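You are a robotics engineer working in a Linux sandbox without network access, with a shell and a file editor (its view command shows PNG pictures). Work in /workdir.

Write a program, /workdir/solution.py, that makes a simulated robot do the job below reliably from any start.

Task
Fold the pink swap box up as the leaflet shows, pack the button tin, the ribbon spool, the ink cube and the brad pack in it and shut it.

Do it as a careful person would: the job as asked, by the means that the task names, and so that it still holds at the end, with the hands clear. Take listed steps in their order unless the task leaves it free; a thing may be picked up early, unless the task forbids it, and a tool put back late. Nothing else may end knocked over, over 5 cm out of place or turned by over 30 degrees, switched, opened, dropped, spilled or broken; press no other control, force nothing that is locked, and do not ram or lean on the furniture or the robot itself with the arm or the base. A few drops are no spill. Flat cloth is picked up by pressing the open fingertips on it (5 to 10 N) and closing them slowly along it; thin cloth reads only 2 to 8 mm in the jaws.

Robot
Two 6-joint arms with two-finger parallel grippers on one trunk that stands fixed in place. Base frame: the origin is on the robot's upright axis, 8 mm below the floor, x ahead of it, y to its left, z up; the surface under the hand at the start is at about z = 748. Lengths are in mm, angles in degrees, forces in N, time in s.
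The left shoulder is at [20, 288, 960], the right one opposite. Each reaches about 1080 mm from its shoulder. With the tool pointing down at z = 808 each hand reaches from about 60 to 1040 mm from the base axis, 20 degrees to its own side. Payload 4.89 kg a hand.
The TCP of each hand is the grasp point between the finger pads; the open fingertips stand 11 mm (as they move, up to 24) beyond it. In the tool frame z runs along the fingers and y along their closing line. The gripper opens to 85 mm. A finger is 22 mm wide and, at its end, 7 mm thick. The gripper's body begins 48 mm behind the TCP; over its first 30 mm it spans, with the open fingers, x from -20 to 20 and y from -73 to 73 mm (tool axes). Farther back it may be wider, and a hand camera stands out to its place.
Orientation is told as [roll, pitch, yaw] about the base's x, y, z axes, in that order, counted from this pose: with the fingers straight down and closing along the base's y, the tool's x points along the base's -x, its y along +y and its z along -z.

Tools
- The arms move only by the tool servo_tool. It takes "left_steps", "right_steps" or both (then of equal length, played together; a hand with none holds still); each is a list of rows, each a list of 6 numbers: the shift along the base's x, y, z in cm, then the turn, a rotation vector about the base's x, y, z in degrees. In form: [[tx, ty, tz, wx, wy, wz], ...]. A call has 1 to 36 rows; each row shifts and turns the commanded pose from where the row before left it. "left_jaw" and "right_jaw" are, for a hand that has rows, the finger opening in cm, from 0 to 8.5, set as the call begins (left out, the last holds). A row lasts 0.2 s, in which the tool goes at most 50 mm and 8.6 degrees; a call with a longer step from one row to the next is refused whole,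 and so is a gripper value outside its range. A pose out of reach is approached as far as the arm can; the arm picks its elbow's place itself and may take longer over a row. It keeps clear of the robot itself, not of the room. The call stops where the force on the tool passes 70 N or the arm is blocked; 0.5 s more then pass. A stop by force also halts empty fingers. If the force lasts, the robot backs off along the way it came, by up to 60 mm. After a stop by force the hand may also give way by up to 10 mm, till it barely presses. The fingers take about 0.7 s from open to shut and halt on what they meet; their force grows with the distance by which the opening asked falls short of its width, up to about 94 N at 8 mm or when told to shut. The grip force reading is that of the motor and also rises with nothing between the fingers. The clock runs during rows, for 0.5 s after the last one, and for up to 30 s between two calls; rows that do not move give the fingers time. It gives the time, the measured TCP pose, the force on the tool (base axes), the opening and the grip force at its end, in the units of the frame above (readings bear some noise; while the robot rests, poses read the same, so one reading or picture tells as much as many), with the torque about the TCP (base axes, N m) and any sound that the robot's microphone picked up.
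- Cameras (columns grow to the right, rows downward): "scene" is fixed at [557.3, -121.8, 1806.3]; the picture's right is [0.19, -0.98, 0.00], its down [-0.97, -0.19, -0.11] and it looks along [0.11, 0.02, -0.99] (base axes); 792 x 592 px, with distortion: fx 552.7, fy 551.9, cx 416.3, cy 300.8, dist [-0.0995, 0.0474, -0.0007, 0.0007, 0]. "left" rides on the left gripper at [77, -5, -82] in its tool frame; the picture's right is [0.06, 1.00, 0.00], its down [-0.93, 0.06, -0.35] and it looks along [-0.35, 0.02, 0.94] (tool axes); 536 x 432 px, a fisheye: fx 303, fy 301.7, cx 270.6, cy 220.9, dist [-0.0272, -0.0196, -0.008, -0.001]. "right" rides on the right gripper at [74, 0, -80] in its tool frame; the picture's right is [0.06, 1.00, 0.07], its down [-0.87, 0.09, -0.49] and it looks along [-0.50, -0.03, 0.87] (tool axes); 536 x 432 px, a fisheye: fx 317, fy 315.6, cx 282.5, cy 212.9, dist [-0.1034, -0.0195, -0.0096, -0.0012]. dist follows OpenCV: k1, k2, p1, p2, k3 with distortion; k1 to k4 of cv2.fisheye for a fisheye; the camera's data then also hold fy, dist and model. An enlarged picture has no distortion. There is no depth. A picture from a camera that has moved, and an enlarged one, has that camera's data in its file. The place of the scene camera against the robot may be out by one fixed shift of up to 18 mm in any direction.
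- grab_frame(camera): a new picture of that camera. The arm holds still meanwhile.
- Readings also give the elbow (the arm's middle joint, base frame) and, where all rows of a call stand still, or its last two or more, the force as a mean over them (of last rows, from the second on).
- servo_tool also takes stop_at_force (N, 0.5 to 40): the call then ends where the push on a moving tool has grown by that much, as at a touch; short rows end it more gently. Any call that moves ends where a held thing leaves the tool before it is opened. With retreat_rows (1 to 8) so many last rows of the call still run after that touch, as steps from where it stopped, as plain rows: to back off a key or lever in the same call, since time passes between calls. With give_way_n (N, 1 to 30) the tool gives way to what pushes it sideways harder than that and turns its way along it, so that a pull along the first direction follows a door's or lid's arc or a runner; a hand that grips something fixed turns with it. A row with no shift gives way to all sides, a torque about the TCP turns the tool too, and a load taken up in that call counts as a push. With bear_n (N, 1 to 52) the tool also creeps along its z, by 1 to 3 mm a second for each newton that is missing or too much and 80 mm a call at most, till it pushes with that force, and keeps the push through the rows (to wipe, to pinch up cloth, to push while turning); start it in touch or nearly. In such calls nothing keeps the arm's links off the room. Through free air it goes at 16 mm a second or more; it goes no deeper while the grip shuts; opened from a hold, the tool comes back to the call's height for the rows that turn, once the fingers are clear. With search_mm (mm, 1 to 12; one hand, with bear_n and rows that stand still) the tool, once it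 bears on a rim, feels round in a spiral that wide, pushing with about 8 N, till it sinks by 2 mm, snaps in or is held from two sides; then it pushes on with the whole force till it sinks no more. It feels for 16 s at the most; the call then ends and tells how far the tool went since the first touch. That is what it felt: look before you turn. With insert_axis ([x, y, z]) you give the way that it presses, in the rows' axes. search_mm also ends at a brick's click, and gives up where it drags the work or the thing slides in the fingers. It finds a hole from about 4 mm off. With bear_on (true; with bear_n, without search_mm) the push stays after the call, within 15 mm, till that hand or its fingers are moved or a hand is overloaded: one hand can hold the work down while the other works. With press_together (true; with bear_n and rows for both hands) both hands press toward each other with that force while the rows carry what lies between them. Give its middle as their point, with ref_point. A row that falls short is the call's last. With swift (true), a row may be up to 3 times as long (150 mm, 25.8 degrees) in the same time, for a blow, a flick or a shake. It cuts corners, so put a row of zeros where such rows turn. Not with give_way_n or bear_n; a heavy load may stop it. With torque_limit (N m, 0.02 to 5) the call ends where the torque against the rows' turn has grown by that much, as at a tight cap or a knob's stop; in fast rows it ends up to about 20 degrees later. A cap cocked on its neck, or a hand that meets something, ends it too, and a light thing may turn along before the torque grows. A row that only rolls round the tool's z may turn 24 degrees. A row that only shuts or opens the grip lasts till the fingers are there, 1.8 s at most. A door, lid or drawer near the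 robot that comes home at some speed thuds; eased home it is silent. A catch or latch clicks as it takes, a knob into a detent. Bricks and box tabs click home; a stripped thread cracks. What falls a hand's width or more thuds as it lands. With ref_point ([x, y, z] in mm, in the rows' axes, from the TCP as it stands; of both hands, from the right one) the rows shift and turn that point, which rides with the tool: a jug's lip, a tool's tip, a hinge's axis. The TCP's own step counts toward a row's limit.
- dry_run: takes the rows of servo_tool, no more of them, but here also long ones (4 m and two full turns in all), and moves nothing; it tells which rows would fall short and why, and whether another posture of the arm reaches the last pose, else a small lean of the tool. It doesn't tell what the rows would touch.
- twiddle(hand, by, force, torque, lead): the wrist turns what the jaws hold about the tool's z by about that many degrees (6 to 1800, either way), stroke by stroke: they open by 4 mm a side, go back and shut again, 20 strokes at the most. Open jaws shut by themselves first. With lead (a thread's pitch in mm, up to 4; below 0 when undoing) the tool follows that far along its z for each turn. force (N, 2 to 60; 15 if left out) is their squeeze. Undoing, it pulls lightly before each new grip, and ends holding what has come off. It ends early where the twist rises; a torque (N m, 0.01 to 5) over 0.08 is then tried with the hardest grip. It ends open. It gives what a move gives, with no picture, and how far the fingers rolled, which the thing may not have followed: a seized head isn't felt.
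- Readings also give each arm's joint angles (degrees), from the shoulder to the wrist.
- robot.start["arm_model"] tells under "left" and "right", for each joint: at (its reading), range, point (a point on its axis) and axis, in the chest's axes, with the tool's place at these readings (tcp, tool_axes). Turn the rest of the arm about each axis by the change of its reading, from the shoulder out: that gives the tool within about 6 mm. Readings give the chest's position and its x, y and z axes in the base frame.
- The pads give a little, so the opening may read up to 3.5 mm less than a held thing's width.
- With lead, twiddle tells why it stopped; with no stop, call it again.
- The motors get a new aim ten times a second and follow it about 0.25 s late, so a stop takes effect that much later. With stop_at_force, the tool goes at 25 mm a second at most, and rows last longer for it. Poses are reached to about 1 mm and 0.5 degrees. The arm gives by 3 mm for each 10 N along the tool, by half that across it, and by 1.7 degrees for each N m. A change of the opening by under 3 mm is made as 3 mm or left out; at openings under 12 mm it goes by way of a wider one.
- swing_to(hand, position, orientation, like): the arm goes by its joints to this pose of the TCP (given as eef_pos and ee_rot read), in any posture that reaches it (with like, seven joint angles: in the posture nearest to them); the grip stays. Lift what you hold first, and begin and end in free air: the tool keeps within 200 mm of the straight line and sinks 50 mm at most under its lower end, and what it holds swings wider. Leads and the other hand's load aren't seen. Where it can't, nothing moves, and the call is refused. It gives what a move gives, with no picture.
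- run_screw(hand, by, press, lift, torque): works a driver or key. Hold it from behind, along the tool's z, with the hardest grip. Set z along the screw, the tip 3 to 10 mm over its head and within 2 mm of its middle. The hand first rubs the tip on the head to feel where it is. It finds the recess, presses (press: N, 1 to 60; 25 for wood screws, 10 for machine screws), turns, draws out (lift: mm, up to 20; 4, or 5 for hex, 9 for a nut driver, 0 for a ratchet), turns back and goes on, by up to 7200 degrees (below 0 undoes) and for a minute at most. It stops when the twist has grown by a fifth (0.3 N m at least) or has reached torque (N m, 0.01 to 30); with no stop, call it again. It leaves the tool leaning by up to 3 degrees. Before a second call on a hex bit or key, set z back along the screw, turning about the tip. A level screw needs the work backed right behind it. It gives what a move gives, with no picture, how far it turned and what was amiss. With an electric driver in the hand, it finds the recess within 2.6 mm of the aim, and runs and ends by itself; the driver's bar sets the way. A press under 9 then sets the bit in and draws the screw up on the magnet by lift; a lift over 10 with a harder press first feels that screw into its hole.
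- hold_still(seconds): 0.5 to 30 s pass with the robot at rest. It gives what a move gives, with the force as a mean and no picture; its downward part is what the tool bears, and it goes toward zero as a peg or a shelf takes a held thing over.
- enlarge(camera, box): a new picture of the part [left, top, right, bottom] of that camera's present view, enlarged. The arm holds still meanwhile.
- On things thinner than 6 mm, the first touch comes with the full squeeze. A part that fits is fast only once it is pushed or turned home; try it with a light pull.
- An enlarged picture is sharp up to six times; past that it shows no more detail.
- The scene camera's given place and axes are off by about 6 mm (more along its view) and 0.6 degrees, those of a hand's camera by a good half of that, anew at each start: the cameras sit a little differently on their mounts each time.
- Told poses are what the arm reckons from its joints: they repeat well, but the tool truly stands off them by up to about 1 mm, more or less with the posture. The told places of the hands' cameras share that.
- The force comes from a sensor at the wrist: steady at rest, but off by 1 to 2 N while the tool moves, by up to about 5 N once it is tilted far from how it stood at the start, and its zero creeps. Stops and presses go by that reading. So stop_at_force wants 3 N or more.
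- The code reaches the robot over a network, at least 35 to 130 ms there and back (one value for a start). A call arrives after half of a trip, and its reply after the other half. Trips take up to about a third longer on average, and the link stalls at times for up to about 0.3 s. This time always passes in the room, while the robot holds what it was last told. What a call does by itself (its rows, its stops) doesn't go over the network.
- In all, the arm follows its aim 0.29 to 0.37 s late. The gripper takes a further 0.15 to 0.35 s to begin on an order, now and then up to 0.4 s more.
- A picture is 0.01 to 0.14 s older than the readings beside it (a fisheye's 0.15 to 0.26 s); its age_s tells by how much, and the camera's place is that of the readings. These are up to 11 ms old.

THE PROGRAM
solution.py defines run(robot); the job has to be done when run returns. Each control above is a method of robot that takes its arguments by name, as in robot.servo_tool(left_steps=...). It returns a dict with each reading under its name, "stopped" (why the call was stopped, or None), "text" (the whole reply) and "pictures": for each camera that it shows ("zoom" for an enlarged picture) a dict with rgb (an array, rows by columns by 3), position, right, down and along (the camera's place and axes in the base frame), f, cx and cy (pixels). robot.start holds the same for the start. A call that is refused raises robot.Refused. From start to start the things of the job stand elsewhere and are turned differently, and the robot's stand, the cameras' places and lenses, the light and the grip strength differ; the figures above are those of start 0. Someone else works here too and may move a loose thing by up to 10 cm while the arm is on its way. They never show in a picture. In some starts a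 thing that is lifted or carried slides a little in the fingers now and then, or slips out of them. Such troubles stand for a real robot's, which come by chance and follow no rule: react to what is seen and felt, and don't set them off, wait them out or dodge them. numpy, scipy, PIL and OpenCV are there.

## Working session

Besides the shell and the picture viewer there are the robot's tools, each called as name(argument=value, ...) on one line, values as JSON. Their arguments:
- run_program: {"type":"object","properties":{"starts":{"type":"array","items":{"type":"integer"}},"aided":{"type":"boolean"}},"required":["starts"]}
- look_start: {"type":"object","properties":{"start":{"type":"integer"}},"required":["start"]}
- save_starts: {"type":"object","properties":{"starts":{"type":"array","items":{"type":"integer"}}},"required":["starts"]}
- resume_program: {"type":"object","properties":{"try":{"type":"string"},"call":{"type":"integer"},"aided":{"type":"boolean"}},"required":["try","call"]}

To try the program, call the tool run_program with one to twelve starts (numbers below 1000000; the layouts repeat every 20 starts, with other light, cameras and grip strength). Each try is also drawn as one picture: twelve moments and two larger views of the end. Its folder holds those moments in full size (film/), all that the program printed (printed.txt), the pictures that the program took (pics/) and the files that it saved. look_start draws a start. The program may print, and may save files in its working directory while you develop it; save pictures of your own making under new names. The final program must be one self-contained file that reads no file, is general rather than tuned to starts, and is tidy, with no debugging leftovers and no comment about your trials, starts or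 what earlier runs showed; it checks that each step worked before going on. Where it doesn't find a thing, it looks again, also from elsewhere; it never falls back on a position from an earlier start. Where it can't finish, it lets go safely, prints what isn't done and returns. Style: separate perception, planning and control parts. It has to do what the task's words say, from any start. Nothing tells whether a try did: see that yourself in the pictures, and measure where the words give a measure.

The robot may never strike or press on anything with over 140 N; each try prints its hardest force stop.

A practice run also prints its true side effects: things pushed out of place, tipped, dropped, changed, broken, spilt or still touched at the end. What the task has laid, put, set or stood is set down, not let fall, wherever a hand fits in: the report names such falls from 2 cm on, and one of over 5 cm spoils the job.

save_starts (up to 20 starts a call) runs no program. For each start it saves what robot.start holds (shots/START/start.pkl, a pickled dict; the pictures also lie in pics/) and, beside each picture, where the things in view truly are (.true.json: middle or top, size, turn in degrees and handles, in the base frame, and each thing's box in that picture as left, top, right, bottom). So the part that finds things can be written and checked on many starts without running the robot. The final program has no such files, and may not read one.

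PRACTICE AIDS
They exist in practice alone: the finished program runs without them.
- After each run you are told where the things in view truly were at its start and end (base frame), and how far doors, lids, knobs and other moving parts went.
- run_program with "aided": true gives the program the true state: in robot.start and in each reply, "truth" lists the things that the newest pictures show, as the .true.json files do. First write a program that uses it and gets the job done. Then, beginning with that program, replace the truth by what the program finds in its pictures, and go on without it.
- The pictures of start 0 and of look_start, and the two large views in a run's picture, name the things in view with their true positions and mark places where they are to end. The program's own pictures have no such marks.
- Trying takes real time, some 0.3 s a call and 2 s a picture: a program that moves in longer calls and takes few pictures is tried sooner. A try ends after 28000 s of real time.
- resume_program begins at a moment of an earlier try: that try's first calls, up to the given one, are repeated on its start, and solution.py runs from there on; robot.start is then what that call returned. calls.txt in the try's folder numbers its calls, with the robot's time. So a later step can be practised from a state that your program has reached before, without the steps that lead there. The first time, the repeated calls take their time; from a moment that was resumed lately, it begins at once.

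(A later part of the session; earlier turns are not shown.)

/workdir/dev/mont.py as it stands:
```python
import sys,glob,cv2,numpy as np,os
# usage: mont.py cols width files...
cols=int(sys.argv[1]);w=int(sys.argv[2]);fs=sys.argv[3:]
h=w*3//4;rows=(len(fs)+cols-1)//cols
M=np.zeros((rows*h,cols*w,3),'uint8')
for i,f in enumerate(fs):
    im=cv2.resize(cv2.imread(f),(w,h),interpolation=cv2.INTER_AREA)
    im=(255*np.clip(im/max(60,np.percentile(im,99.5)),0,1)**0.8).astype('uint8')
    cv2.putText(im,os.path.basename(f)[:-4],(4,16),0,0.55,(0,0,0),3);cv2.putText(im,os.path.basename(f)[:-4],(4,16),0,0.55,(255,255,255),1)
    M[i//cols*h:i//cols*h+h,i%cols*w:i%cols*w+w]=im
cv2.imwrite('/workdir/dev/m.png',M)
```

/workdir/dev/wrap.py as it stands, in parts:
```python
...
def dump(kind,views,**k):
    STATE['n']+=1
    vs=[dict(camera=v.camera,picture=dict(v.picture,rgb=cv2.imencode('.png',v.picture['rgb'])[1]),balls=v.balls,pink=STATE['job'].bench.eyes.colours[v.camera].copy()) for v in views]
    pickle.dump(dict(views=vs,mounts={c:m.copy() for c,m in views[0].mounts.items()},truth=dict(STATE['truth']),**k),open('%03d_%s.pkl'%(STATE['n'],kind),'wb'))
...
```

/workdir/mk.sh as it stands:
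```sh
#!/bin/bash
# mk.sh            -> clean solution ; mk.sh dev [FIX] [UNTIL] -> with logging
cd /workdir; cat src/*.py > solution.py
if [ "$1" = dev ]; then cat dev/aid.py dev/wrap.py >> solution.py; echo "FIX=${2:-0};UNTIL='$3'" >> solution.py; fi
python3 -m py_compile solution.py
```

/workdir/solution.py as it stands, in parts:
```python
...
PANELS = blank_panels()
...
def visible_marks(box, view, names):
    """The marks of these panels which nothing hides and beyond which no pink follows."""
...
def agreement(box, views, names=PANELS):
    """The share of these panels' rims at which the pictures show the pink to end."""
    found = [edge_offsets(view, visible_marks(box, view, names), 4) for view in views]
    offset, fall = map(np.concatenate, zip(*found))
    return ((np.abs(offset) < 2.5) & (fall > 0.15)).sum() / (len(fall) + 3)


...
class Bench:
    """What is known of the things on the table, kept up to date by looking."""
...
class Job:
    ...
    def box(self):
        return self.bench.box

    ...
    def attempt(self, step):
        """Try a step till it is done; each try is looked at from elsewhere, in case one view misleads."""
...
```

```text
truly, at the start (base frame, mm): pink swap box middle [593.0, -113.0, 751.0], turned -109.0 degrees; button tin middle [682.0, -403.0, 765.0], turned 18.0 degrees; pink swap box inside top [595.0, -114.0, 752.0], turned -109.0 degrees; ribbon spool middle [644.0, -327.0, 765.0], turned -37.0 degrees; ink cube middle [577.0, -334.0, 765.0], turned 96.0 degrees; brad pack middle [583.0, -442.0, 763.0], turned 3.0 degrees; pink swap box front wall middle [492.0, -79.0, 751.0], turned to -0.0 degrees (shut 90.0, open 0.0); pink swap box wall top middle [465.0, -69.0, 751.0], turned to -0.0 degrees (shut 90.0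, open 0.0); pink swap box left side middle [631.0, -3.0, 751.0], turned to 0.0 degrees (shut 90.0, open 0.0); pink swap box left front ear middle [529.0, 32.0, 751.0], turned to -0.0 degrees (shut 90.0, open 0.0); pink swap box inner wall middle [439.0, -60.0, 751.0], turned to -0.0 degrees (shut 90.0, open 0.0); pink swap box right side middle [555.0, -224.0, 751.0], turned to 0.0 degrees (shut 90.0, open 0.0); pink swap box right front ear middle [453.0, -188.0, 751.0], turned to -0.0 degrees (shut 90.0, open 0.0); pink swap box back wall middle [694.0, -148.0, 751.0], turned to -0.0 degrees (shut 90.0, open 0.0); pink swap box left back ear middle [731.0, -38.0, 751.0], turned to 0.0 degrees (shut 90.0, open 0.0); pink swap box right back ear middle [655.0, -258.0, 751.0], turned to 0.0 degrees (shut 90.0, open 0.0)
truly, at the end (base frame, mm): pink swap box middle [593.0, -113.0, 751.0], turned -109.0 degrees; button tin middle [682.0, -403.0, 765.0], turned 18.0 degrees; pink swap box inside top [595.0, -114.0, 752.0], turned -109.0 degrees; ribbon spool middle [644.0, -327.0, 765.0], turned -37.0 degrees; ink cube middle [577.0, -334.0, 765.0], turned 96.0 degrees; brad pack middle [583.0, -442.0, 763.0], turned 3.0 degrees; pink swap box right front ear middle [453.0, -188.0, 751.0], turned to -0.0 degrees (shut 90.0, open 0.0); pink swap box right side middle [555.0, -224.0, 751.0], turned to 0.0 degrees (shut 90.0, open 0.0); supplies board middle [630.0, -384.0, 752.0], turned 93.0 degrees; pink swap box front wall middle [492.0, -78.0, 751.0], turned to -0.0 degrees (shut 90.0, open 0.0); pink swap box wall top middle [465.0, -69.0, 751.0], turned to -0.0 degrees (shut 90.0, open 0.0); pink swap box inner wall middle [439.0, -60.0, 751.0], turned to -0.0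 degrees (shut 90.0, open 0.0); pink swap box right back ear middle [655.0, -258.0, 751.0], turned to 0.0 degrees (shut 90.0, open 0.0); pink swap box left front ear middle [529.0, 32.0, 751.0], turned to -0.0 degrees (shut 90.0, open 0.0)
truly, parts that move: pink swap box front wall turns from 90 (shut) to 0 (open) degrees: -0 at the start, -0 to -0 on the way, -0 at the end; pink swap box wall top turns from 90 (shut) to 0 (open) degrees: -0 at the start, -0 to -0 on the way, -0 at the end; pink swap box left side turns from 90 (shut) to 0 (open) degrees: 0 at the start, 0 to 0 on the way, 0 at the end; pink swap box left front ear turns from 90 (shut) to 0 (open) degrees: -0 at the start, -0 to -0 on the way, -0 at the end; pink swap box inner wall turns from 90 (shut) to 0 (open) degrees: -0 at the start, -0 to -0 on the way, -0 at the end; pink swap box right side turns from 90 (shut) to 0 (open) degrees: 0 at the start, 0 to 0 on the way, 0 at the end; pink swap box right front ear turns from 90 (shut) to 0 (open) degrees: -0 at the start, -0 to -0 on the way, -0 at the end; pink swap box back wall turns from 90 (shut) to 0 (open) degrees: -0 at the start, -0 to -0 on the way, 0 at the end
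Stopped: the cameras do not agree on where the box is. Not done: find the box; raise one side; raise the other side; fold in the left front ear; fold in the left back ear; fold in the right front ear; fold in the right back ear; square the left side; square the right side; raise the front wall; lock the front wall over the ears; raise the back wall; fold the lid's wings and flap; pack the button tin; pack the ribbon spool; pack the ink cube; pack the brad pack; shut the box.

start 529: the program ran to its end; ended at 787 s after 466 calls; force stops 0; side effects: none; picture: runs/135_start529/film.png
truly, at the start (base frame, mm): pink swap box middle [544.0, 93.0, 747.0], turned -70.0 degrees; button tin middle [441.0, -205.0, 761.0], turned 14.0 degrees; pink swap box inside top [545.0, 94.0, 748.0], turned -70.0 degrees; ribbon spool middle [474.0, -332.0, 761.0], turned 78.0 degrees; ink cube middle [434.0, -261.0, 761.0], turned -11.0 degrees; brad pack middle [524.0, -224.0, 760.0], turned -120.0 degrees; supplies board middle [471.0, -258.0, 748.0], turned -120.0 degrees; pink swap box back wall middle [644.0, 129.0, 747.0], turned to -0.0 degrees (shut 90.0, open 0.0); pink swap box right back ear middle [683.0, 19.0, 747.0], turned to 0.0 degrees (shut 90.0, open 0.0); pink swap box right side middle [583.0, -17.0, 747.0], turned to 0.0 degrees (shut 90.0, open 0.0); pink swap box left back ear middle [605.0, 238.0, 747.0], turned to 0.0 degrees (shut 90.0, open 0.0); pink swap box left side middle [505.0, 203.0, 747.0], turned to 0.0 degrees (shut 90.0, open 0.0); pink swap box lid middle [740.0, 163.0, 747.0], turned to 0.0 degrees (shut 90.0, open 0.0); pink swap box front wall middle [443.0, 57.0, 747.0], turned to -0.0 degrees (shut 90.0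, open 0.0); pink swap box right front ear middle [482.0, -53.0, 747.0], turned to -0.0 degrees (shut 90.0, open 0.0); pink swap box right lid wing middle [779.0, 64.0, 747.0], turned to 0.0 degrees (shut 90.0, open 0.0)
truly, at the end (base frame, mm): pink swap box middle [477.0, 36.0, 747.0], turned -72.0 degrees; button tin middle [442.0, 54.0, 758.0], turned -26.0 degrees; pink swap box inside top [479.0, 37.0, 748.0], turned -72.0 degrees; ribbon spool middle [502.0, 76.0, 758.0], turned 68.0 degrees; ink cube middle [461.0, -6.0, 758.0], turned 19.0 degrees; brad pack middle [523.0, 14.0, 757.0], turned -162.0 degrees; pink swap box right front ear middle [422.0, -48.0, 772.0], turned to 89.6 degrees (shut 90.0, open 0.0); pink swap box wall top middle [403.0, 11.0, 796.0], turned to 92.2 degrees (shut 90.0, open 0.0); pink swap box left side middle [448.0, 122.0, 772.0], turned to 91.0 degrees (shut 90.0, open 0.0); pink swap box left lid wing middle [455.0, 118.0, 775.0], turned to 96.4 degrees (shut 90.0, open 0.0); pink swap box right side middle [506.0, -51.0, 772.0], turned to 90.2 degrees (shut 90.0, open 0.0); pink swap box front wall middle [400.0, 10.0, 772.0], turned to 89.4 degrees (shut 90.0, open 0.0); pink swap box right lid wing middle [508.0, -44.0, 775.0], turned to 95.0 degrees (shut 90.0, open 0.0); pink swap box inner wall middle [406.0, 12.0, 772.0], turned to 87.0 degrees (shut 90.0, open 0.0); pink swap box lid flap middle [411.0, 14.0, 771.0], turned to 85.5 degrees (shut 90.0, open 0.0); pink swap box lid middle [484.0, 38.0, 794.0], turned to 94.2 degrees (shut 90.0, open 0.0)
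truly, parts that move: pink swap box back wall turns from 90 (shut) to 0 (open) degrees: -0 at the start, -0.3 to 90.5 on the way, 87.6 at the end; pink swap box right back ear turns from 90 (shut) to 0 (open) degrees: 0 at the start, -72.8 to 152.2 on the way, 89.5 at the end; pink swap box right side turns from 90 (shut) to 0 (open) degrees: 0 at the start, 0 to 159.1 on the way, 90.2 at the end; pink swap box left back ear turns from 90 (shut) to 0 (open) degrees: 0 at the start, -73.9 to 150.3 on the way, 89.5 at the end; pink swap box left side turns from 90 (shut) to 0 (open) degrees: 0 at the start, 0 to 159.5 on the way, 91 at the end; pink swap box lid turns from 90 (shut) to 0 (open) degrees: 0 at the start, 0 to 94.2 on the way, 94.2 at the end; pink swap box front wall turns from 90 (shut) to 0 (open) degrees: -0 at the start, -0 to 90.5 on the way, 89.4 at the end; pink swap box right front ear turns from 90 (shut) to 0 (open) degrees: -0 at the start, -72.9 to 148.2 on the way, 89.6 at the end
The box is folded, packed and shut.
```

```bash
cd /workdir && sed -n 1,134p src/60_job.py && cat src/55_eyes.py && ls runs/135_start528/pics | tr '\n' ' ' && cat runs/135_start528/calls.txt | awk '{printf "%s:%s ", $1, substr($4,1,1)}'
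```

```text
# ======================================================================================
# The job
# ======================================================================================

WORK_AREA = 650.0, 0.0, 745.0
TRIES = 6
STANDOFFS = 190.0, 250.0, 310.0
WING_SPRING = 3.5
ANY_FOLD = range(0, 126, 2)
FRONT_AT_REST = {"front wall": 50.0, "wall top": 38.0}
SPRUNG = {"front wall": range(0, 64, 4), "wall top": range(0, 60, 4)}
LID_SCAN = {"back wall": range(0, 94, 3), "lid": range(-2, 100, 3)}


class Bench:
    """What is known of the things on the table, kept up to date by looking."""

    def __init__(self, rig, planner):
        self.rig, self.planner, self.eyes = rig, planner, Eyes(rig)
        self.box, self.settled = Box(*WORK_AREA, 0.0), {"inner wall"}
        self.leaflet, self.items, self.standoff = None, {}, STANDOFFS[0]

    @property
    def table(self):
        return self.box.place[2]

    def go(self, goals):
        self.rig.travel(goals, dict.fromkeys(goals, OPEN))

    def park(self, aside=210.0):
        self.go({hand: self.planner.park(hand, self.table, aside) for hand in HANDS})

    def pictures(self, points, margin=45.0, hands=HANDS, back=190.0, height=295.0):
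        """Views of some points from the scene camera and from the hands' lookouts."""
        self.go({hand: self.planner.home(hand, self.box.place, back, height) for hand in hands})
        around = (points[::5, None] + circle(margin)).reshape(-1, 3)
        return [self.eyes.grab(camera, around) for camera in ("scene", *hands)]

    def align(self, box, views, doubt):
        """Fit the flat box and the cameras' mounts; doubt is how far off the table's height may be."""
        self.eyes.learn_colours(box, views)
        return BoxFit(box, views, height=doubt, mounts=self.eyes.mounts).run((20, 14, 8, 5, 3, 3))

    def find_blank(self, doubt, views=()):
        """Search the table for the flat box; new pictures are taken with the arms out of the way."""
        for aside in (320.0, 210.0, ASIDE):
            if not views:
                self.park(aside)
                views = [self.eyes.grab(camera) for camera in self.eyes.mounts]
            self.eyes.mounts.update({camera: np.zeros(6) for camera in self.eyes.mounts})
            scene = [view for view in views if view.camera == "scene"]
            box = self.align(search_box(self.box, scene, 450, range(0, 360, 4)), views, doubt)
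            if agreement(box, views) > SURE:
                self.box = box
                return
            views = ()
        raise Trouble("the flat box is not to be seen")

    def calibrate(self, doubt, *yaws):
        """Learn how the cameras sit, from views of the blank; one hand also looks down at each yaw."""
        for _ in range(3):
            hand, views = self.planner.nearest(self.box.place), self.pictures(self.box.points())
            for yaw in yaws:
                self.go({hand: self.planner.overhead(hand, self.box.place, yaw),
                         OTHER[hand]: self.planner.home(OTHER[hand], self.box.place, 330)})
                views.append(self.eyes.grab(hand))
            box = self.align(self.box, views, doubt)
            if min(agreement(box, [view]) for view in views) > SURE:
                self.box = box
                return
            self.find_blank(doubt)
        raise Trouble("the cameras do not agree on where the box is")

    def look(self, *scans, hands=HANDS, back=None):
        """Measure the box anew, from farther off if the first pictures do not show it."""
        extremes = [{name: angles[end] for ranges in scans for name, angles in ranges.items()}
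                    for end in (0, -1)]
        points = np.vstack([self.box.folded(folds).points() for folds in ({}, *extremes)])
        for farther, margin in ((0, 45.0), (90, 150.0), (200, 200.0)):
            views = self.pictures(points, margin, hands, (back or self.standoff) + farther, 295 + farther / 3)
            found = track_box(self.box, views, scans, self.settled)
            if found:
                self.box = found
                return views
        raise Blocked("the box is not to be seen")

    def glance(self, hands):
        """A last look from where the hands are; gives the small correction that it calls for."""
        views, before = [self.eyes.grab(hand) for hand in hands], self.box.pose
        bent = [name for name, fold in self.box.folds.items() if abs(fold) > 10 and name not in self.settled]
        found = BoxFit(self.box, views, bent).run((5, 3))
        if agreement(found, views) < 0.35 or np.abs(found.place - self.box.place).max() > 5:
            raise Blocked("the box is no longer where it was")
        self.box.place = found.place
        return found.pose @ inverse(before)

    def spot(self, name, view, centre, half):
        """Look for a supply about a place, and note where it is."""
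        level = CARD if self.in_box(centre) else BOARD
        item = find_item(view, name, np.array([*centre[:2], self.table + level]), half)
        if item:
            self.items[name] = item
        return item

    def in_box(self, place):
        return bool(on_panel("base", carry(inverse(self.box.pose), place[:3])))

    def packed(self, name):
        return np.linalg.norm(self.items[name].place - slot(self.box, name)[:3, 3]) < 15

    def haunts(self, name):
        """Where to look for a supply: from where it was to the box, else by the others, else anywhere."""
        if name in self.items:
            last, box = self.items[name].place, self.box.place[:3]
            return (last, 190), ((last + box) / 2, np.linalg.norm(last - box) / 2 + 200)
        if self.items:
            return [(item.place, 190) for item in self.items.values()]
        return [] if SUPPLIES[name].round else [(self.box.place, 600)]

    def survey(self, *names):
        """Find the leaflet and these supplies, from various sides if need be; gives the scene view."""
        for aside in (210.0, ASIDE, 320.0):
            self.park(aside)
            scene = self.eyes.grab("scene")
            if self.leaflet is None:
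                self.leaflet = find_leaflet(scene, self.box)
            for view in itertools.chain([scene], map(self.eyes.grab, HANDS)):
                names = [name for name in names
                         if not any(self.spot(name, view, *haunt) for haunt in self.haunts(name))]
                if self.leaflet is not None and not names:
                    return scene
        raise Trouble("the leaflet or one of the supplies is not to be seen")


class Eyes:
    """Takes pictures, and keeps what has been learnt of each camera's mount and colour cast."""

    def __init__(self, rig):
        self.rig, pictures = rig, rig.now["pictures"]
        self.mounts = {camera: np.zeros(6) for camera in pictures}
        self.colours = {camera: np.array([(0.3, 0.05), (0.0, -0.2)], np.float32) for camera in pictures}
        self.first = {camera: self.view(camera, picture) for camera, picture in pictures.items()}
        self.first_poses = {hand: rig.pose(hand) for hand in HANDS}

    def view(self, camera, picture):
        view = View(camera, picture, self.rig.balls(), self.mounts)
        view.tell_pink(*self.colours[camera])
        return view

    def grab(self, camera, points=None):
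        """A new picture, enlarged round the points if any are given and they are in sight."""
        if points is not None:
            first = self.first[camera]
            if camera in HANDS:
                points = carry(self.first_poses[camera] @ inverse(self.rig.pose(camera)), points)
            pixels = np.clip(first.project(points), 0, first.clear.shape[::-1]).astype(int)
            if np.ptp(pixels, axis=0).min() > 60:
                box = [*pixels.min(axis=0).tolist(), *pixels.max(axis=0).tolist()]
                return self.view(camera, self.rig.robot.enlarge(camera=camera, box=box)["pictures"]["zoom"])
        return self.view(camera, self.rig.robot.grab_frame(camera=camera)["pictures"][camera])

    def learn_colours(self, box, views):
        """Learn how the flat box and the table round it look in each camera."""
        card, grid = box.points(), level_grid(box.place[:3], 400, 15).reshape(-1, 3)
        table = grid[np.abs(outside(hull(card), grid) - 30) < 20]
        for camera, colours in self.colours.items():
            own = [view for view in views if view.camera == camera]
            for index, points in enumerate((card, table)):
                samples = np.vstack([view.sample(view.chroma, points)[view.shows(points)] for view in own])
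                if len(samples) > 50:
                    colours[index] = np.median(samples, axis=0)
            for view in own:
                view.tell_pink(*colours)


000_left.json 000_left.png 000_right.json 000_right.png 000_scene.json 000_scene.png 002_zoom.json 002_zoom.png 003_zoom.json 003_zoom.png 004_zoom.json 004_zoom.png 007_scene.json 007_scene.png 008_right.json 008_right.png 009_left.json 009_left.png 011_zoom.json 011_zoom.png 012_zoom.json 012_zoom.png 013_zoom.json 013_zoom.png 021_zoom.json 021_zoom.png 022_zoom.json 022_zoom.png 023_zoom.json 023_zoom.png 026_right.json 026_right.png 028_right.json 028_right.png 031_scene.json 031_scene.png 032_right.json 032_right.png 033_left.json 033_left.png 035_zoom.json 035_zoom.png 036_zoom.json 036_zoom.png 037_zoom.json 037_zoom.png 040_right.json 040_right.png 042_right.json 042_right.png 045_scene.json 045_scene.png 046_right.json 046_right.png 047_left.json 047_left.png 049_zoom.json 049_zoom.png 050_zoom.json 050_zoom.png 051_zoom.json 051_zoom.png 054_right.json 054_right.png 056_right.json 056_right.png 059_scene.json 059_scene.png 060_right.json 060_right.png 061_left.json 061_left.png 1:s 2:e 3:e 4:e 5:s 6:g 7:g 8:g 9:s 10:e 11:e 12:e 13:s 14:s 15:s 16:s 17:s 18:e 19:e 20:e 21:s 22:g 23:s 24:g 25:s 26:g 27:g 28:g 29:s 30:e 31:e 32:e 33:s 34:g 35:s 36:g 37:s 38:g 39:g 40:g 41:s 42:e 43:e 44:e 45:s 46:g 47:s 48:g 49:s 50:g 51:g 52:g 
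```

```bash
cd /workdir && cat src/20_see.py src/21_seebox.py
```

```text
# ======================================================================================
# Perception: pictures
# ======================================================================================

PINKWARD = np.array([3.0, 1.7], np.float32)


class View:
    """One picture, with the camera's place and the parts of the arms that may hide things."""

    def __init__(self, camera, picture, balls, mounts):
        self.camera, self.picture, self.balls, self.mounts = camera, picture, balls, mounts
        self.rgb = cv2.GaussianBlur(picture["rgb"].astype(np.float32), (0, 0), 0.7)
        self.told = np.eye(4)
        self.told[:3] = np.column_stack([picture[key] for key in ("right", "down", "along", "position")])
        self.clear = self.unmasked()
        self.chroma = chroma(self.rgb)
        self.pink = self.wood = self.pinkness = None

    @property
    def pose(self):
        """The told pose, put right by what has been found out about this camera's mount."""
        error = self.mounts[self.camera].reshape(2, 3)
        move, spin = error @ self.told[:3, :3] if self.camera == "scene" else error
        return self.told @ shift(*move) @ turn(spin)

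    def project(self, points):
        x, y, z = np.moveaxis(carry(inverse(self.pose), points), -1, 0)
        lens, spread = self.picture, np.maximum(np.hypot(x, y), 1e-9)
        k = np.zeros(5) if lens.get("dist") is None else lens["dist"]
        angle = np.arctan2(spread, z)
        if lens.get("model") == "fisheye":
            scale = np.where(angle < 1.1, angle * np.polyval([*k[3::-1], 1], angle ** 2), 9) / spread
            u, v = x * scale, y * scale
        else:
            x, y = (np.tan(np.minimum(angle, 1.2)) / spread * part for part in (x, y))
            square = x * x + y * y
            scale = np.polyval([k[4], k[1], k[0], 1], np.minimum(square, 1.3))
            u = x * scale + 2 * k[2] * x * y + k[3] * (square + 2 * x * x)
            v = y * scale + 2 * k[3] * x * y + k[2] * (square + 2 * y * y)
        return np.stack([lens["f"] * u + lens["cx"], (lens.get("fy") or lens["f"]) * v + lens["cy"]], axis=-1)

    def unmasked(self):
        """1 where the picture shows the room, 0 where it shows the robot or the lens's dark rim."""
        clear = np.ones(self.rgb.shape[:2], np.float32)
        if self.picture.get("model") == "fisheye":
            rim = self.project(carry(self.pose, circle(sin(54)) + cos(54) * Z))
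            clear = cv2.fillPoly(0 * clear, [rim.astype(np.int32)], 1.0)
        eye = self.pose[:3, 3]
        for centre, radius in zip(*self.balls):
            sight = unit(centre - eye)
            if np.linalg.norm(centre - eye) > 2 * radius and sight @ self.pose[:3, 2] > 0.3:
                side = unit(np.cross(sight, self.pose[:3, 0]))
                rim = self.project(centre + circle(radius + 3) @ [side, np.cross(sight, side), sight])
                cv2.fillPoly(clear, [np.clip(rim, -5000, 5000).astype(np.int32)], 0.0)
        return clear

    def grain(self, place):
        """How wide a pixel is at a place."""
        return np.linalg.norm(self.pose[:3, 3] - place[:3]) / self.picture["f"]

    def sample(self, image, points):
        pixels = self.project(points).astype(np.float32)
        shape = pixels.shape[:-1] + image.shape[2:]
        if not pixels.size:
            return np.zeros(shape)
        return cv2.remap(image, pixels.reshape(len(pixels), -1, 2), None, cv2.INTER_LINEAR).reshape(shape)

    def shows(self, points):
        return self.sample(self.clear, points) > 0.99

    def tell_pink(self, pink, wood):
        """Scale the colours from 0, for grey and for the table, to 1 for the card."""
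        tint, contrast = self.chroma - pink, pink - wood
        pinkness = 1 + np.minimum(tint @ PINKWARD, tint @ contrast / max(contrast @ contrast, 0.15 ** 2))
        self.pink, self.wood, self.pinkness = pink, wood, np.clip(pinkness, 0, 1).astype(np.float32)

    def cast(self, points, height):
        """Where the lines of sight through the points meet a level plane."""
        eye = self.pose[:3, 3]
        return eye + (points - eye) * (height - eye[2]) / np.minimum(points[..., 2:] - eye[2], -20)


def level_grid(centre, half, cell):
    """Points on a level square about a centre; the first index runs along x, the second along y."""
    x, y = np.meshgrid(*2 * [np.arange(-half, half + cell / 2, cell)], indexing="ij")
    return np.stack([x, y, 0 * x], axis=-1) + centre


def chroma(rgb):
    """Redness and blueness, which hardly change with the brightness."""
    logs = np.log(rgb + 6)
    return np.stack([logs[..., 0] - logs[..., 1], logs[..., 2] - logs[..., 1]], axis=-1)


def blur(image, cells):
    return cv2.GaussianBlur(image.astype(np.float32), (0, 0), cells)


def correlate(image, kernel):
    return cv2.filter2D(image.astype(np.float32), -1, kernel.astype(np.float32),
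                        borderType=cv2.BORDER_CONSTANT)


def peak(image):
    return np.unravel_index(image.argmax(), image.shape)


# ======================================================================================
# Perception: the box
# ======================================================================================
# The card's faces are pink and its cut edges grey, so the model is fitted to the lines
# along which pink ends.

SURE, CERTAIN = 0.55, 0.75
Rim = namedtuple("Rim", "flat outward cut")
Marks = namedtuple("Marks", "panel flat place across along")


def panel_rim(name, stride=8.0):
    corners = at_height(PANELS[name].outline)
    flat, outward = [], []
    for start, end in zip(corners, np.roll(corners, -1, axis=0)):
        count = int(np.linalg.norm(end - start) / stride)
        flat += [start + (end - start) * (k + 0.5) / count for k in range(count)]
        outward += [np.cross(unit(end - start), Z)] * count
    flat, outward = np.array(flat), np.array(outward)
    joined = [other for other in PANELS if other == PANELS[name].parent or name == PANELS[other].parent]
    crease = np.any([on_panel(other, flat + outward) for other in joined], axis=0)
    return Rim(flat + outward * crease[:, None], outward, ~crease)


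RIMS = {name: panel_rim(name) for name in PANELS}


def family(names):
    """The panels and all that hang on them."""
    children = [name for name in PANELS if PANELS[name].parent in names and name not in names]
    return family([*names, *children]) if children else list(names)


def first_hit(sheets, eye, points):
    """How far behind each point its line of sight first meets card; infinite if it meets none."""
    depth = np.full(len(points), np.inf)
    for name, sheet in sheets.items():
        start, ends = carry(inverse(sheet), eye), carry(inverse(sheet), points)
        part = start[2] / (start[2] - ends[:, 2] + 1e-9)
        hit = on_panel(name, start + part[:, None] * (ends - start)) & (part > 0)
        depth = np.where(hit, np.minimum(depth, part), depth)
    return (depth - 1) * np.linalg.norm(points - eye, axis=1)


def rim_marks(sheets, eye):
    """Marks round the faces that a camera sees, and how wide the cut edge beside each looks."""
    parts = []
    for name, sheet in sheets.items():
        rim = RIMS[name]
        flat = rim.flat + Z * CARD / 2 * np.sign((eye - sheet[:3, 3]) @ sheet[:3, 2])
        place, outward = carry(sheet, flat), rim.outward @ sheet[:3, :3].T
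        sight, along = unit(place - eye), np.cross(sheet[:3, 2], outward)
        across = unit(np.cross(along, sight))
        face = (across * outward).sum(axis=1, keepdims=True)
        edge = -CARD * rim.cut * (sight * outward).sum(axis=1)
        panel = np.full(len(flat), list(PANELS).index(name))
        columns = panel, flat, place, across * np.sign(face), along, edge
        parts.append([column[np.abs(face[:, 0]) > 0.1] for column in columns])
    *columns, edge = map(np.concatenate, zip(*parts))
    return Marks(*columns), edge


def visible_marks(box, view, names):
    """The marks of these panels which nothing hides and beyond which no pink follows."""
    sheets, eye = {name: box.sheet(name) for name in PANELS}, view.pose[:3, 3]
    marks, edge = rim_marks({name: sheets[name] for name in names}, eye)
    inner, outer = marks.place - 2.5 * marks.across, marks.place + 4 * marks.across
    within, beyond = first_hit(sheets, eye, np.vstack([inner, outer])).reshape(2, -1)
    keep = (within > -8) & (np.isinf(beyond) | (beyond > 0) & (edge > 1.5))
    keep &= view.shows(inner) & view.shows(outer)
    return Marks(*(column[keep] for column in marks))


def edge_offsets(view, marks, reach):
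    """How far from each mark the pink ends, and how plainly."""
    offsets = np.arange(-reach - 2, reach + 2.1, 0.5)
    probes = (marks.place[:, None, None] + offsets[:, None] * marks.across[:, None, None]
              + np.array([-3, -1, 1, 3])[:, None, None] * marks.along[:, None, None])
    profile = view.sample(view.pinkness, probes).mean(axis=1)
    fall = -8 * ndimage.gaussian_filter1d(profile, 2.0, order=1, mode="nearest")
    best = (fall * np.exp(-0.5 * (offsets / reach) ** 2))[:, 1:-1].argmax(axis=1)
    before, top, after = (fall[np.arange(len(best)), best + k] for k in range(3))
    fraction = np.clip(0.5 * (after - before) / np.maximum(2 * top - before - after, 1e-6), -2, 2)
    return offsets[best + 1] + 0.5 * fraction, top


class BoxFit:
    """Fits the box's place and folds, and on request the cameras' mounts, to some views."""

    def __init__(self, box, views, folds=(), names=PANELS, height=0.05, mounts=()):
        self.box, self.views, self.names = box.moved(), views, names
        self.folds, self.cameras = list(folds), list(mounts)
        loose = {"scene": [8.0, 8.0, 10.0, 0.6, 0.6, 0.6]}
        self.slack = np.hstack([[50, 50, height, 20], [10] * len(folds)]
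                               + [loose.get(camera, [3.5] * 3 + [0.35] * 3) for camera in self.cameras])
        known = [box.place, [box.folds[name] for name in folds]]
        self.values = np.hstack(known + [views[0].mounts[camera] for camera in self.cameras])
        self.prior = np.hstack(known + [np.zeros(6)] * len(self.cameras))

    def apply(self, values):
        self.box.place, folds, mounts = np.split(values, [4, 4 + len(self.folds)])
        self.box.folds.update(zip(self.folds, folds))
        self.views[0].mounts.update(zip(self.cameras, mounts.reshape(-1, 6)))

    def misses(self, values, matches):
        self.apply(values)
        sheets = np.array([self.box.sheet(name) for name in PANELS])
        misses = []
        for view, marks, target, normal in matches:
            sheet = sheets[marks.panel]
            place = np.einsum("kij,kj->ki", sheet[:, :3, :3], marks.flat) + sheet[:, :3, 3]
            misses.append(((view.project(place) - target) * normal).sum(axis=1))
        return np.concatenate(misses)

    def step(self, reach):
        matches, plain = [], []
        for view in self.views:
            marks = visible_marks(self.box, view, self.names)
            offset, fall = edge_offsets(view, marks, reach)
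            pixel = view.project(marks.place)
            normal = view.project(marks.place + marks.across) - pixel
            matches.append((view, marks, pixel + offset[:, None] * normal,
                            normal / (normal ** 2).sum(axis=1, keepdims=True)))
            plain.append(np.clip(4 * fall - 0.5, 0, 1))
        miss = self.misses(self.values, matches)
        slopes = np.array([self.misses(self.values + nudge, matches) - miss
                           for nudge in 0.01 * np.eye(len(self.values))]) / 0.01
        weighted = slopes * np.concatenate(plain) / (1 + (3 * miss / reach) ** 2) / 4
        self.values = self.values - np.linalg.solve(
            weighted @ slopes.T + np.diag(self.slack ** -2.0),
            weighted @ miss + (self.values - self.prior) / self.slack ** 2)
        self.apply(self.values)

    def run(self, reaches=(8, 5, 3, 3)):
        for reach in reaches:
            self.step(reach)
        return self.box


def agreement(box, views, names=PANELS):
    """The share of these panels' rims at which the pictures show the pink to end."""
    found = [edge_offsets(view, visible_marks(box, view, names), 4) for view in views]
    offset, fall = map(np.concatenate, zip(*found))
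    return ((np.abs(offset) < 2.5) & (fall > 0.15)).sum() / (len(fall) + 3)


def unclaimed(box, view, names):
    """1 where the picture shows the room, except along the rims of these panels."""
    marks = visible_marks(box, view, names)
    strokes = view.project(marks.place[:, None] + [[-4], [4]] * marks.along[:, None]).astype(np.int32)
    return cv2.polylines(view.clear.copy(), list(strokes), False, 0.0, int(6 / view.grain(box.place)) + 1)


def rim_scores(box, sheets, view, probe):
    """For each shape that some panels may take, how plainly the pink ends at their rims and no others'."""
    scores, telling = 0.0, unclaimed(box, view, [name for name in PANELS if name not in sheets])
    for name, sheet in sheets.items():
        axes, normal = sheet[:, :3, :3].transpose(0, 2, 1), sheet[:, None, :3, 2]
        middle, outward = RIMS[name].flat @ axes + sheet[:, None, :3, 3], RIMS[name].outward @ axes
        sight = middle - view.pose[:3, 3]
        side = -np.sign((sight * normal).sum(axis=-1, keepdims=True))
        across = side * unit(np.cross(sight, np.cross(normal, outward)))
        place = middle + side * normal * CARD / 2
        inner, outer = place - (probe + 0.5) * across, place + probe * across
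        fall = view.sample(view.pinkness, inner) - view.sample(view.pinkness, outer)
        scores += (fall * (view.sample(telling, place) > 0.99)).sum(axis=1)
    return scores


def cover_scores(box, sheets, view, shrink=4):
    """For each shape that some panels may take, the area of pink less other colours that they add."""
    def outlines(name, sheet):
        rim = at_height(along_outline(PANELS[name].outline, 60.0))
        pixels = view.project(rim @ sheet[:, :3, :3].transpose(0, 2, 1) + sheet[:, None, :3, 3])
        return np.rint(np.clip(pixels, -4000, 4000) / shrink).astype(np.int32)

    def filled(polygons):
        mask = np.zeros(gain.shape, np.float32)
        for polygon in polygons:
            cv2.fillPoly(mask, [polygon], 1.0)
        return mask

    gain = ((2 * view.pinkness - 1) * view.clear)[::shrink, ::shrink]
    gain *= 1 - filled(outlines(name, box.sheet(name)[None])[0] for name in PANELS if name not in sheets)
    cell = shrink * view.grain(box.place)
    shapes = zip(*(outlines(name, sheet) for name, sheet in sheets.items()))
    return cell ** 2 * np.array([np.vdot(gain, filled(polygons)) for polygons in shapes])


def scan_folds(box, views, ranges):
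    """Try out all the given fold angles and keep those which agree best with the pictures.

    Where these tell little, the angles that the model has already are preferred.
    """
    names = family(ranges)
    extent = max(sum(PANELS[name].length for name in names if name not in WINGS + EARS), 50)
    probe = max(1.5, extent * np.radians(max(angles.step for angles in ranges.values())) / 2)
    shapes = [box.folded(dict(zip(ranges, angles))) for angles in itertools.product(*ranges.values())]
    sheets = {name: np.array([shape.sheet(name) for shape in shapes]) for name in names}
    scores = sum(rim_scores(box, sheets, view, probe) + cover_scores(box, sheets, view) / 100
                 for view in views)
    surprise = [max(abs(shape.folds[name] - box.folds[name]) for name in ranges) / 12 for shape in shapes]
    return shapes[(scores + 3 * np.exp(-np.square(surprise))).argmax()]


def lid_fold(box, views):
    """The fold of a nearly shut lid: that at which all views agree best on where its label is."""
    label = level_grid(PANEL_POINTS["lid"].mean(axis=0) - CARD / 2 * Z, 64, 1.5)

    def likeness(fold):
        points = carry(box.folded({"lid": fold}).sheet("lid"), label)
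        prints = [(view.sample(view.pinkness, points) - 0.5) * view.shows(points) for view in views]
        return sum(np.vdot(*pair) for pair in itertools.combinations(prints, 2))

    return max(range(60, 102), key=likeness)


def search_box(box, views, half, yaws, cell=4.0):
    """Find the box in its present shape anywhere within half of its place."""
    grid = level_grid(box.place[:3], half + 340, cell)
    fields = []
    for view in views:
        slope = np.array(np.gradient(blur(view.sample(view.chroma @ PINKWARD, grid), 1.5)))
        slope *= ndimage.binary_erosion(view.shows(grid), iterations=3) / np.hypot(np.hypot(*slope), 0.1)
        fields.append(-blur(np.gradient(slope[0], axis=0) + np.gradient(slope[1], axis=1), 1.0))
    best = -np.inf, box
    for yaw in yaws:
        shape, score = box.moved(yaw=yaw), 0.0
        for view, field in zip(views, fields):
            shadow = np.zeros((181, 181), np.float32)
            for name, panel in PANELS.items():
                corners = view.cast(carry(shape.sheet(name), at_height(panel.outline)), box.place[2])
                cells = (corners - box.place[:3])[:, 1::-1] / cell + 90
                cv2.fillPoly(shadow, [np.rint(cells).astype(np.int32)], 1.0)
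            score = score + correlate(field, shadow)
        if score.max() > best[0]:
            best = score.max(), shape.moved(*(grid[peak(score)] - box.place[:3])[:2])
    return best[1]


def track_box(box, views, scans=(), settled=()):
    """Bring the model up to date; None if the box is lost.

    The scans give the folds that may have changed much; the settled ones cannot have changed.
    """
    loose = family([name for ranges in scans for name in ranges])
    firm = [name for name in PANELS if name not in loose]
    bent = [name for name in firm if abs(box.folds.get(name, 0)) > 10 and name not in settled]
    found = BoxFit(box, views, bent, firm).run((10, 6, 3))
    if agreement(found, views, firm) < CERTAIN:
        moved = BoxFit(search_box(box, views, 140, range(-60, 61, 4)), views, bent, firm).run((10, 6, 3))
        found = max(found, moved, key=lambda fit: agreement(fit, views, firm))
        if agreement(found, views, firm) < SURE:
            return None
    scanned, free = found, bent + [name for name in loose if name not in settled]
    for ranges in scans:
        scanned = scan_folds(scanned, views, ranges)
    fits = [BoxFit(shape, views, free).run() for shape in dict.fromkeys((scanned, found))]
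    return max(fits, key=lambda fit: agreement(fit, views, loose or firm))
```

View /workdir/runs/135_start528/film.png

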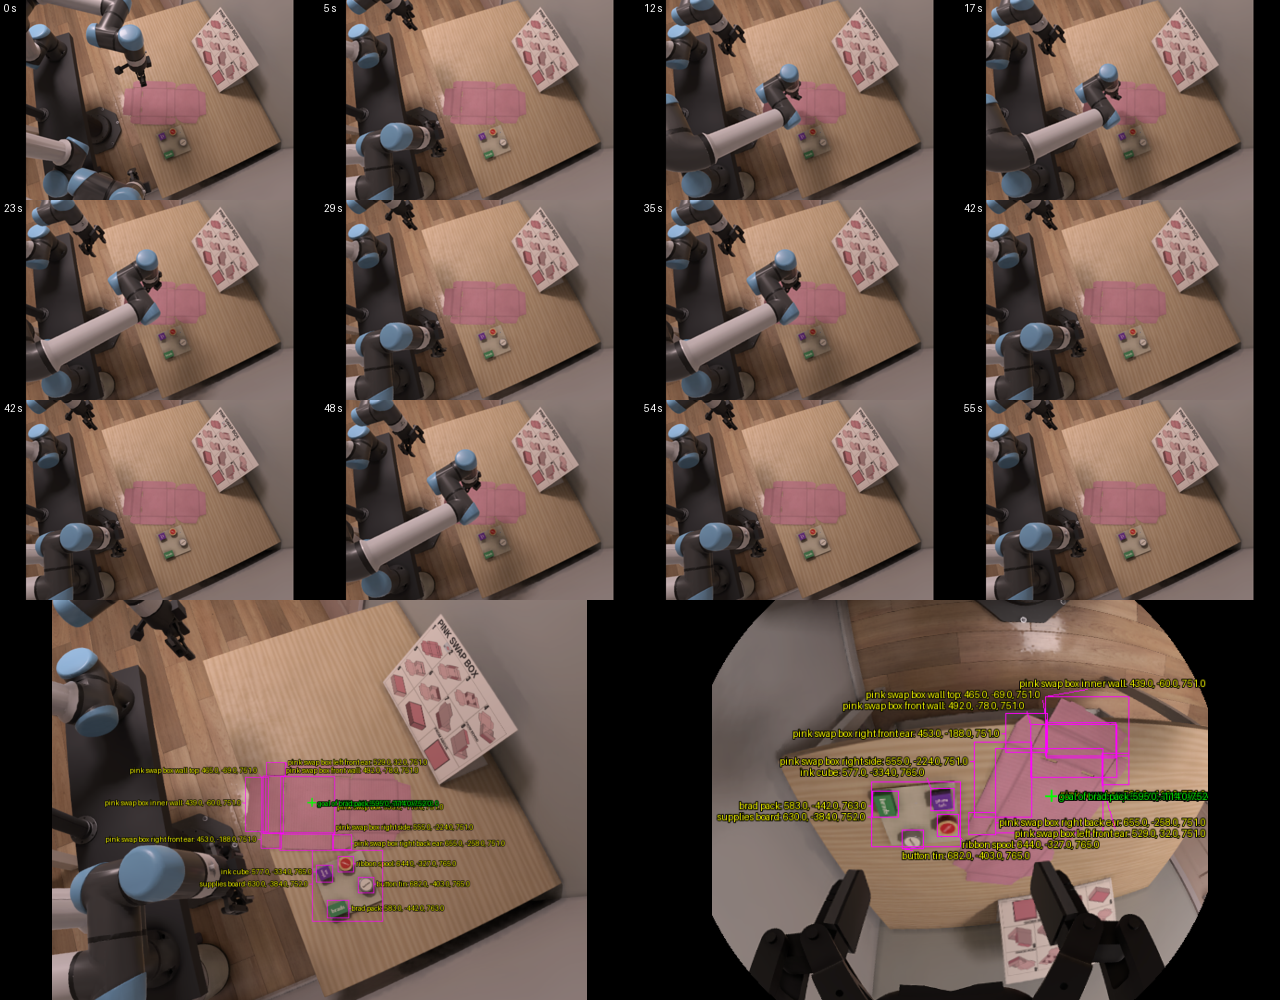

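```bash
cd /workdir && P=runs/135_start528/pics; python3 dev/mont.py 4 400 $P/002_zoom.png $P/003_zoom.png $P/004_zoom.png $P/021_zoom.png $P/022_zoom.png $P/023_zoom.png $P/026_right.png $P/028_right.png; cat $P/026_right.json; ls dev/*.py | tr '\n' ' '
./mk.sh; cat > dev/calib.py <<'E'


def run(robot):
    import pickle
    align = Bench.align
    log = []
    def aligned(bench, box, views, doubt):
        before = (box.place.copy(), {c: m.copy() for c, m in bench.eyes.mounts.items()}, {c: m.copy() for c, m in bench.eyes.colours.items()})
        found = align(bench, box, views, doubt)
        log.append((before, doubt, [(v.camera, v.picture, v.balls) for v in views]))
        print(" ", doubt, np.round(found.place, 1), " ".join("%s %.2f/%d" % (v.camera[0], agreement(found, [v]), len(visible_marks(found, v, PANELS).panel)) for v in views),
              "| mounts", " ".join("%.0f/%.1f" % (np.linalg.norm(m[:3]), np.linalg.norm(m[3:])) for m in bench.eyes.mounts.values()))
        return found
    Bench.align = aligned
    try:
        job = Job(robot)
        job.attempt(job.get_ready)
        print("ready", np.round(job.box.place, 1))
    except Trouble as e:
        print("TROUBLE", e)
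    finally:
        Bench.align = align
        pickle.dump(log[:6], open("calib.pkl", "wb"))
E
cat dev/calib.py >> solution.py
```

```text
{"position": [545.4, -48.0, 1060.2], "right": [0.8364, 0.5471, 0.0323], "down": [0.4912, -0.7743, 0.3988], "along": [0.2433, -0.3178, -0.9164], "f": 261.9, "cx": 262.2, "cy": 215.2, "fy": 260.7, "dist": [0.0082, -0.003, -0.0062, -0.0009], "model": "fisheye", "age_s": 0.214}dev/aid.py dev/col.py dev/ed.py dev/ev.py dev/ev2.py dev/ev3.py dev/exp.py dev/lay.py dev/lean.py dev/lib0.py dev/main1.py dev/misses.py dev/mk_itemset.py dev/mock.py dev/mock2.py dev/mont.py dev/off.py dev/ops0.py dev/ops1.py dev/plan_view.py dev/rect0.py dev/res.py dev/solution_097.py dev/solution_110.py dev/solution_115.py dev/solution_116.py dev/solution_123.py dev/solution_127.py dev/solution_131.py dev/st.py dev/t1.py dev/t2.py dev/t3.py dev/t97.py dev/t_18.py dev/t_18b.py dev/t_all.py dev/t_along.py dev/t_cast.py dev/t_items.py dev/t_items2.py dev/t_lid.py dev/t_look.py dev/t_look2.py dev/t_scan.py dev/t_shut.py dev/t_table.py dev/t_track.py dev/t_wall.py dev/t_wall2.py dev/t_wall3.py dev/t_wall4.py dev/t_wall5.py dev/t_wing.py dev/tr.py dev/v.py dev/wrap.py dev/x_hook.py dev/x_lock.py dev/x_reach.py dev/x_relock.py dev/x_shut.py dev/x_tuck.py dev/x_wing.py dev/x_wing2.py 
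```

View /workdir/dev/m.png

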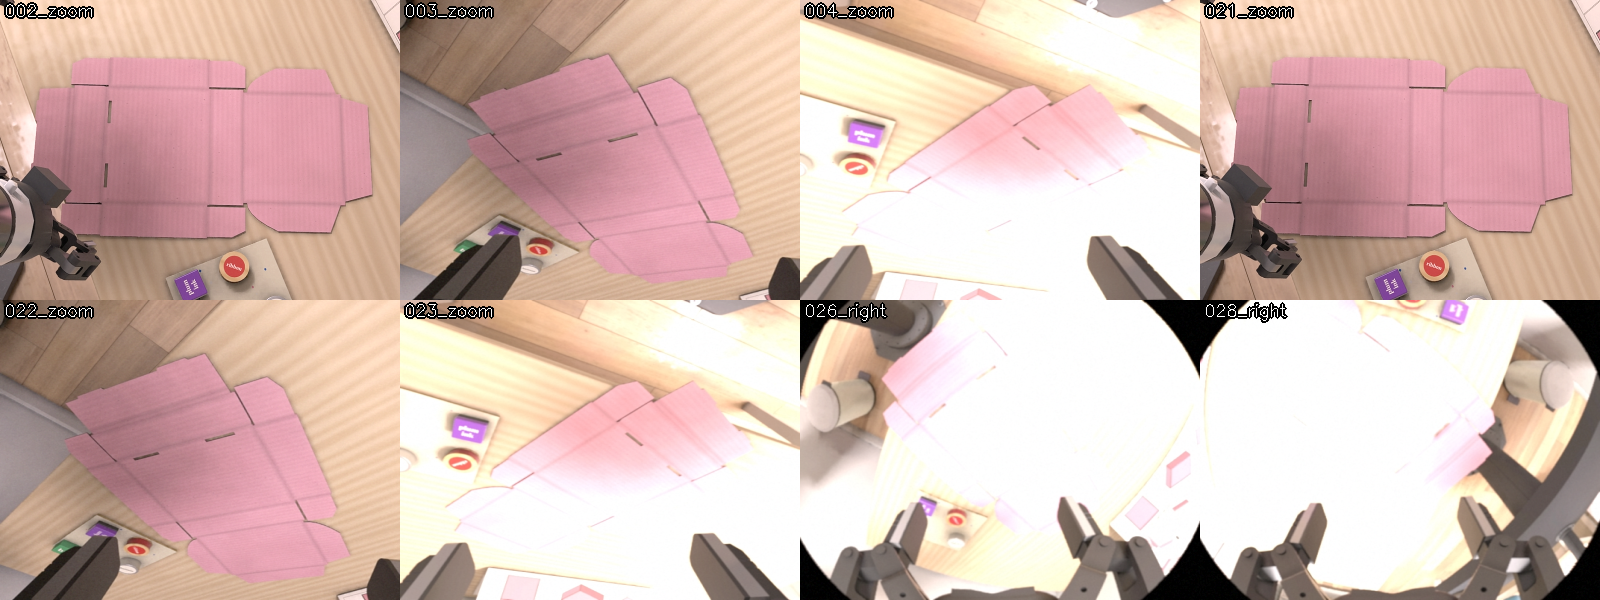

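run_program(starts=[528], aided=true)

```text
start 528: the program ran to its end; ended at 55 s after 52 calls; force stops 0; side effects: none; picture: runs/136_start528/film.png
truly, at the start (base frame, mm): pink swap box middle [593.0, -113.0, 751.0], turned -109.0 degrees; button tin middle [682.0, -403.0, 765.0], turned 18.0 degrees; pink swap box inside top [595.0, -114.0, 752.0], turned -109.0 degrees; ribbon spool middle [644.0, -327.0, 765.0], turned -37.0 degrees; ink cube middle [577.0, -334.0, 765.0], turned 96.0 degrees; brad pack middle [583.0, -442.0, 763.0], turned 3.0 degrees; pink swap box front wall middle [492.0, -79.0, 751.0], turned to -0.0 degrees (shut 90.0, open 0.0); pink swap box wall top middle [465.0, -69.0, 751.0], turned to -0.0 degrees (shut 90.0, open 0.0); pink swap box left side middle [631.0, -3.0, 751.0], turned to 0.0 degrees (shut 90.0, open 0.0); pink swap box left front ear middle [529.0, 32.0, 751.0], turned to -0.0 degrees (shut 90.0, open 0.0); pink swap box inner wall middle [439.0, -60.0, 751.0], turned to -0.0 degrees (shut 90.0, open 0.0); pink swap box right side middle [555.0, -224.0, 751.0], turned to 0.0 degrees (shut 90.0, open 0.0); pink swap box right front ear middle [453.0, -188.0, 751.0], turned to -0.0 degrees (shut 90.0, open 0.0); pink swap box back wall middle [694.0, -148.0, 751.0], turned to -0.0 degrees (shut 90.0, open 0.0); pink swap box left back ear middle [731.0, -38.0, 751.0], turned to 0.0 degrees (shut 90.0, open 0.0); pink swap box right back ear middle [655.0, -258.0, 751.0], turned to 0.0 degrees (shut 90.0, open 0.0)
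truly, at the end (base frame, mm): pink swap box middle [593.0, -113.0, 751.0], turned -109.0 degrees; button tin middle [682.0, -403.0, 765.0], turned 18.0 degrees; pink swap box inside top [595.0, -114.0, 752.0], turned -109.0 degrees; ribbon spool middle [644.0, -327.0, 765.0], turned -37.0 degrees; ink cube middle [577.0, -334.0, 765.0], turned 96.0 degrees; brad pack middle [583.0, -442.0, 763.0], turned 3.0 degrees; pink swap box right front ear middle [453.0, -188.0, 751.0], turned to 0.0 degrees (shut 90.0, open 0.0); pink swap box right side middle [555.0, -224.0, 751.0], turned to 0.0 degrees (shut 90.0, open 0.0); supplies board middle [630.0, -384.0, 752.0], turned 93.0 degrees; pink swap box front wall middle [492.0, -78.0, 751.0], turned to 0.0 degrees (shut 90.0, open 0.0); pink swap box wall top middle [465.0, -69.0, 751.0], turned to -0.0 degrees (shut 90.0, open 0.0); pink swap box inner wall middle [439.0, -60.0, 751.0], turned to -0.0 degrees (shut 90.0, open 0.0); pink swap box right back ear middle [655.0, -258.0, 751.0], turned to 0.0 degrees (shut 90.0, open 0.0); pink swap box left front ear middle [529.0, 32.0, 751.0], turned to 0.0 degrees (shut 90.0, open 0.0)
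truly, parts that move: pink swap box front wall turns from 90 (shut) to 0 (open) degrees: -0 at the start, -0 to -0 on the way, 0 at the end; pink swap box wall top turns from 90 (shut) to 0 (open) degrees: -0 at the start, -0 to -0 on the way, -0 at the end; pink swap box left side turns from 90 (shut) to 0 (open) degrees: 0 at the start, 0 to 0 on the way, 0 at the end; pink swap box left front ear turns from 90 (shut) to 0 (open) degrees: -0 at the start, -0 to -0 on the way, 0 at the end; pink swap box inner wall turns from 90 (shut) to 0 (open) degrees: -0 at the start, -0 to -0 on the way, -0 at the end; pink swap box right side turns from 90 (shut) to 0 (open) degrees: 0 at the start, 0 to 0 on the way, 0 at the end; pink swap box right front ear turns from 90 (shut) to 0 (open) degrees: -0 at the start, -0 to -0 on the way, 0 at the end; pink swap box back wall turns from 90 (shut) to 0 (open) degrees: -0 at the start, -0 to -0 on the way, 0 at the end
  10.0 [ 588.9 -113.7  746.6  250.9] s 0.94/186 r 0.19/125 l 0.95/172 | mounts 6/0.3 1/0.1 1/0.2
  10.0 [ 590.5 -113.2  750.   251.1] s 0.95/173 l 0.93/192 r 0.25/181 | mounts 6/0.4 4/0.3 3/0.2
  10.0 [ 587.1 -112.8  746.3  251.1] s 0.95/196 r 0.00/173 l 0.92/190 | mounts 5/0.4 0/0.0 1/0.3
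  10.0 [ 590.7 -113.3  749.8  251. ] s 0.95/173 l 0.94/192 r 0.75/181 | mounts 6/0.4 3/0.4 3/0.3
  0.3 [ 591.1 -113.3  749.3  251.1] s 0.95/174 l 0.94/192 r 0.46/191 r 0.22/178 r 0.23/153 | mounts 5/0.4 5/0.3 3/0.2
  0.3 [ 589.7 -113.6  749.3  251.2] s 0.95/196 r 0.35/175 l 0.92/190 | mounts 7/0.5 3/0.2 2/0.3
  0.3 [ 589.7 -113.3  749.3  251.1] s 0.95/173 l 0.94/192 r 0.20/184 r 0.04/178 r 0.11/153 | mounts 6/0.4 4/0.3 2/0.2
  0.3 [ 588.5 -112.6  749.3  251.1] s 0.96/196 r 0.02/174 l 0.94/190 | mounts 6/0.4 1/0.1 2/0.2
  0.3 [ 588.6 -113.1  749.3  251.1] s 0.95/173 l 0.94/192 r 0.23/183 r 0.03/178 r 0.11/153 | mounts 6/0.5 4/0.3 2/0.2
  0.3 [ 587.6 -112.5  749.3  251.1] s 0.95/196 r 0.00/174 l 0.91/190 | mounts 7/0.4 0/0.0 1/0.2
TROUBLE the cameras do not agree on where the box is
```

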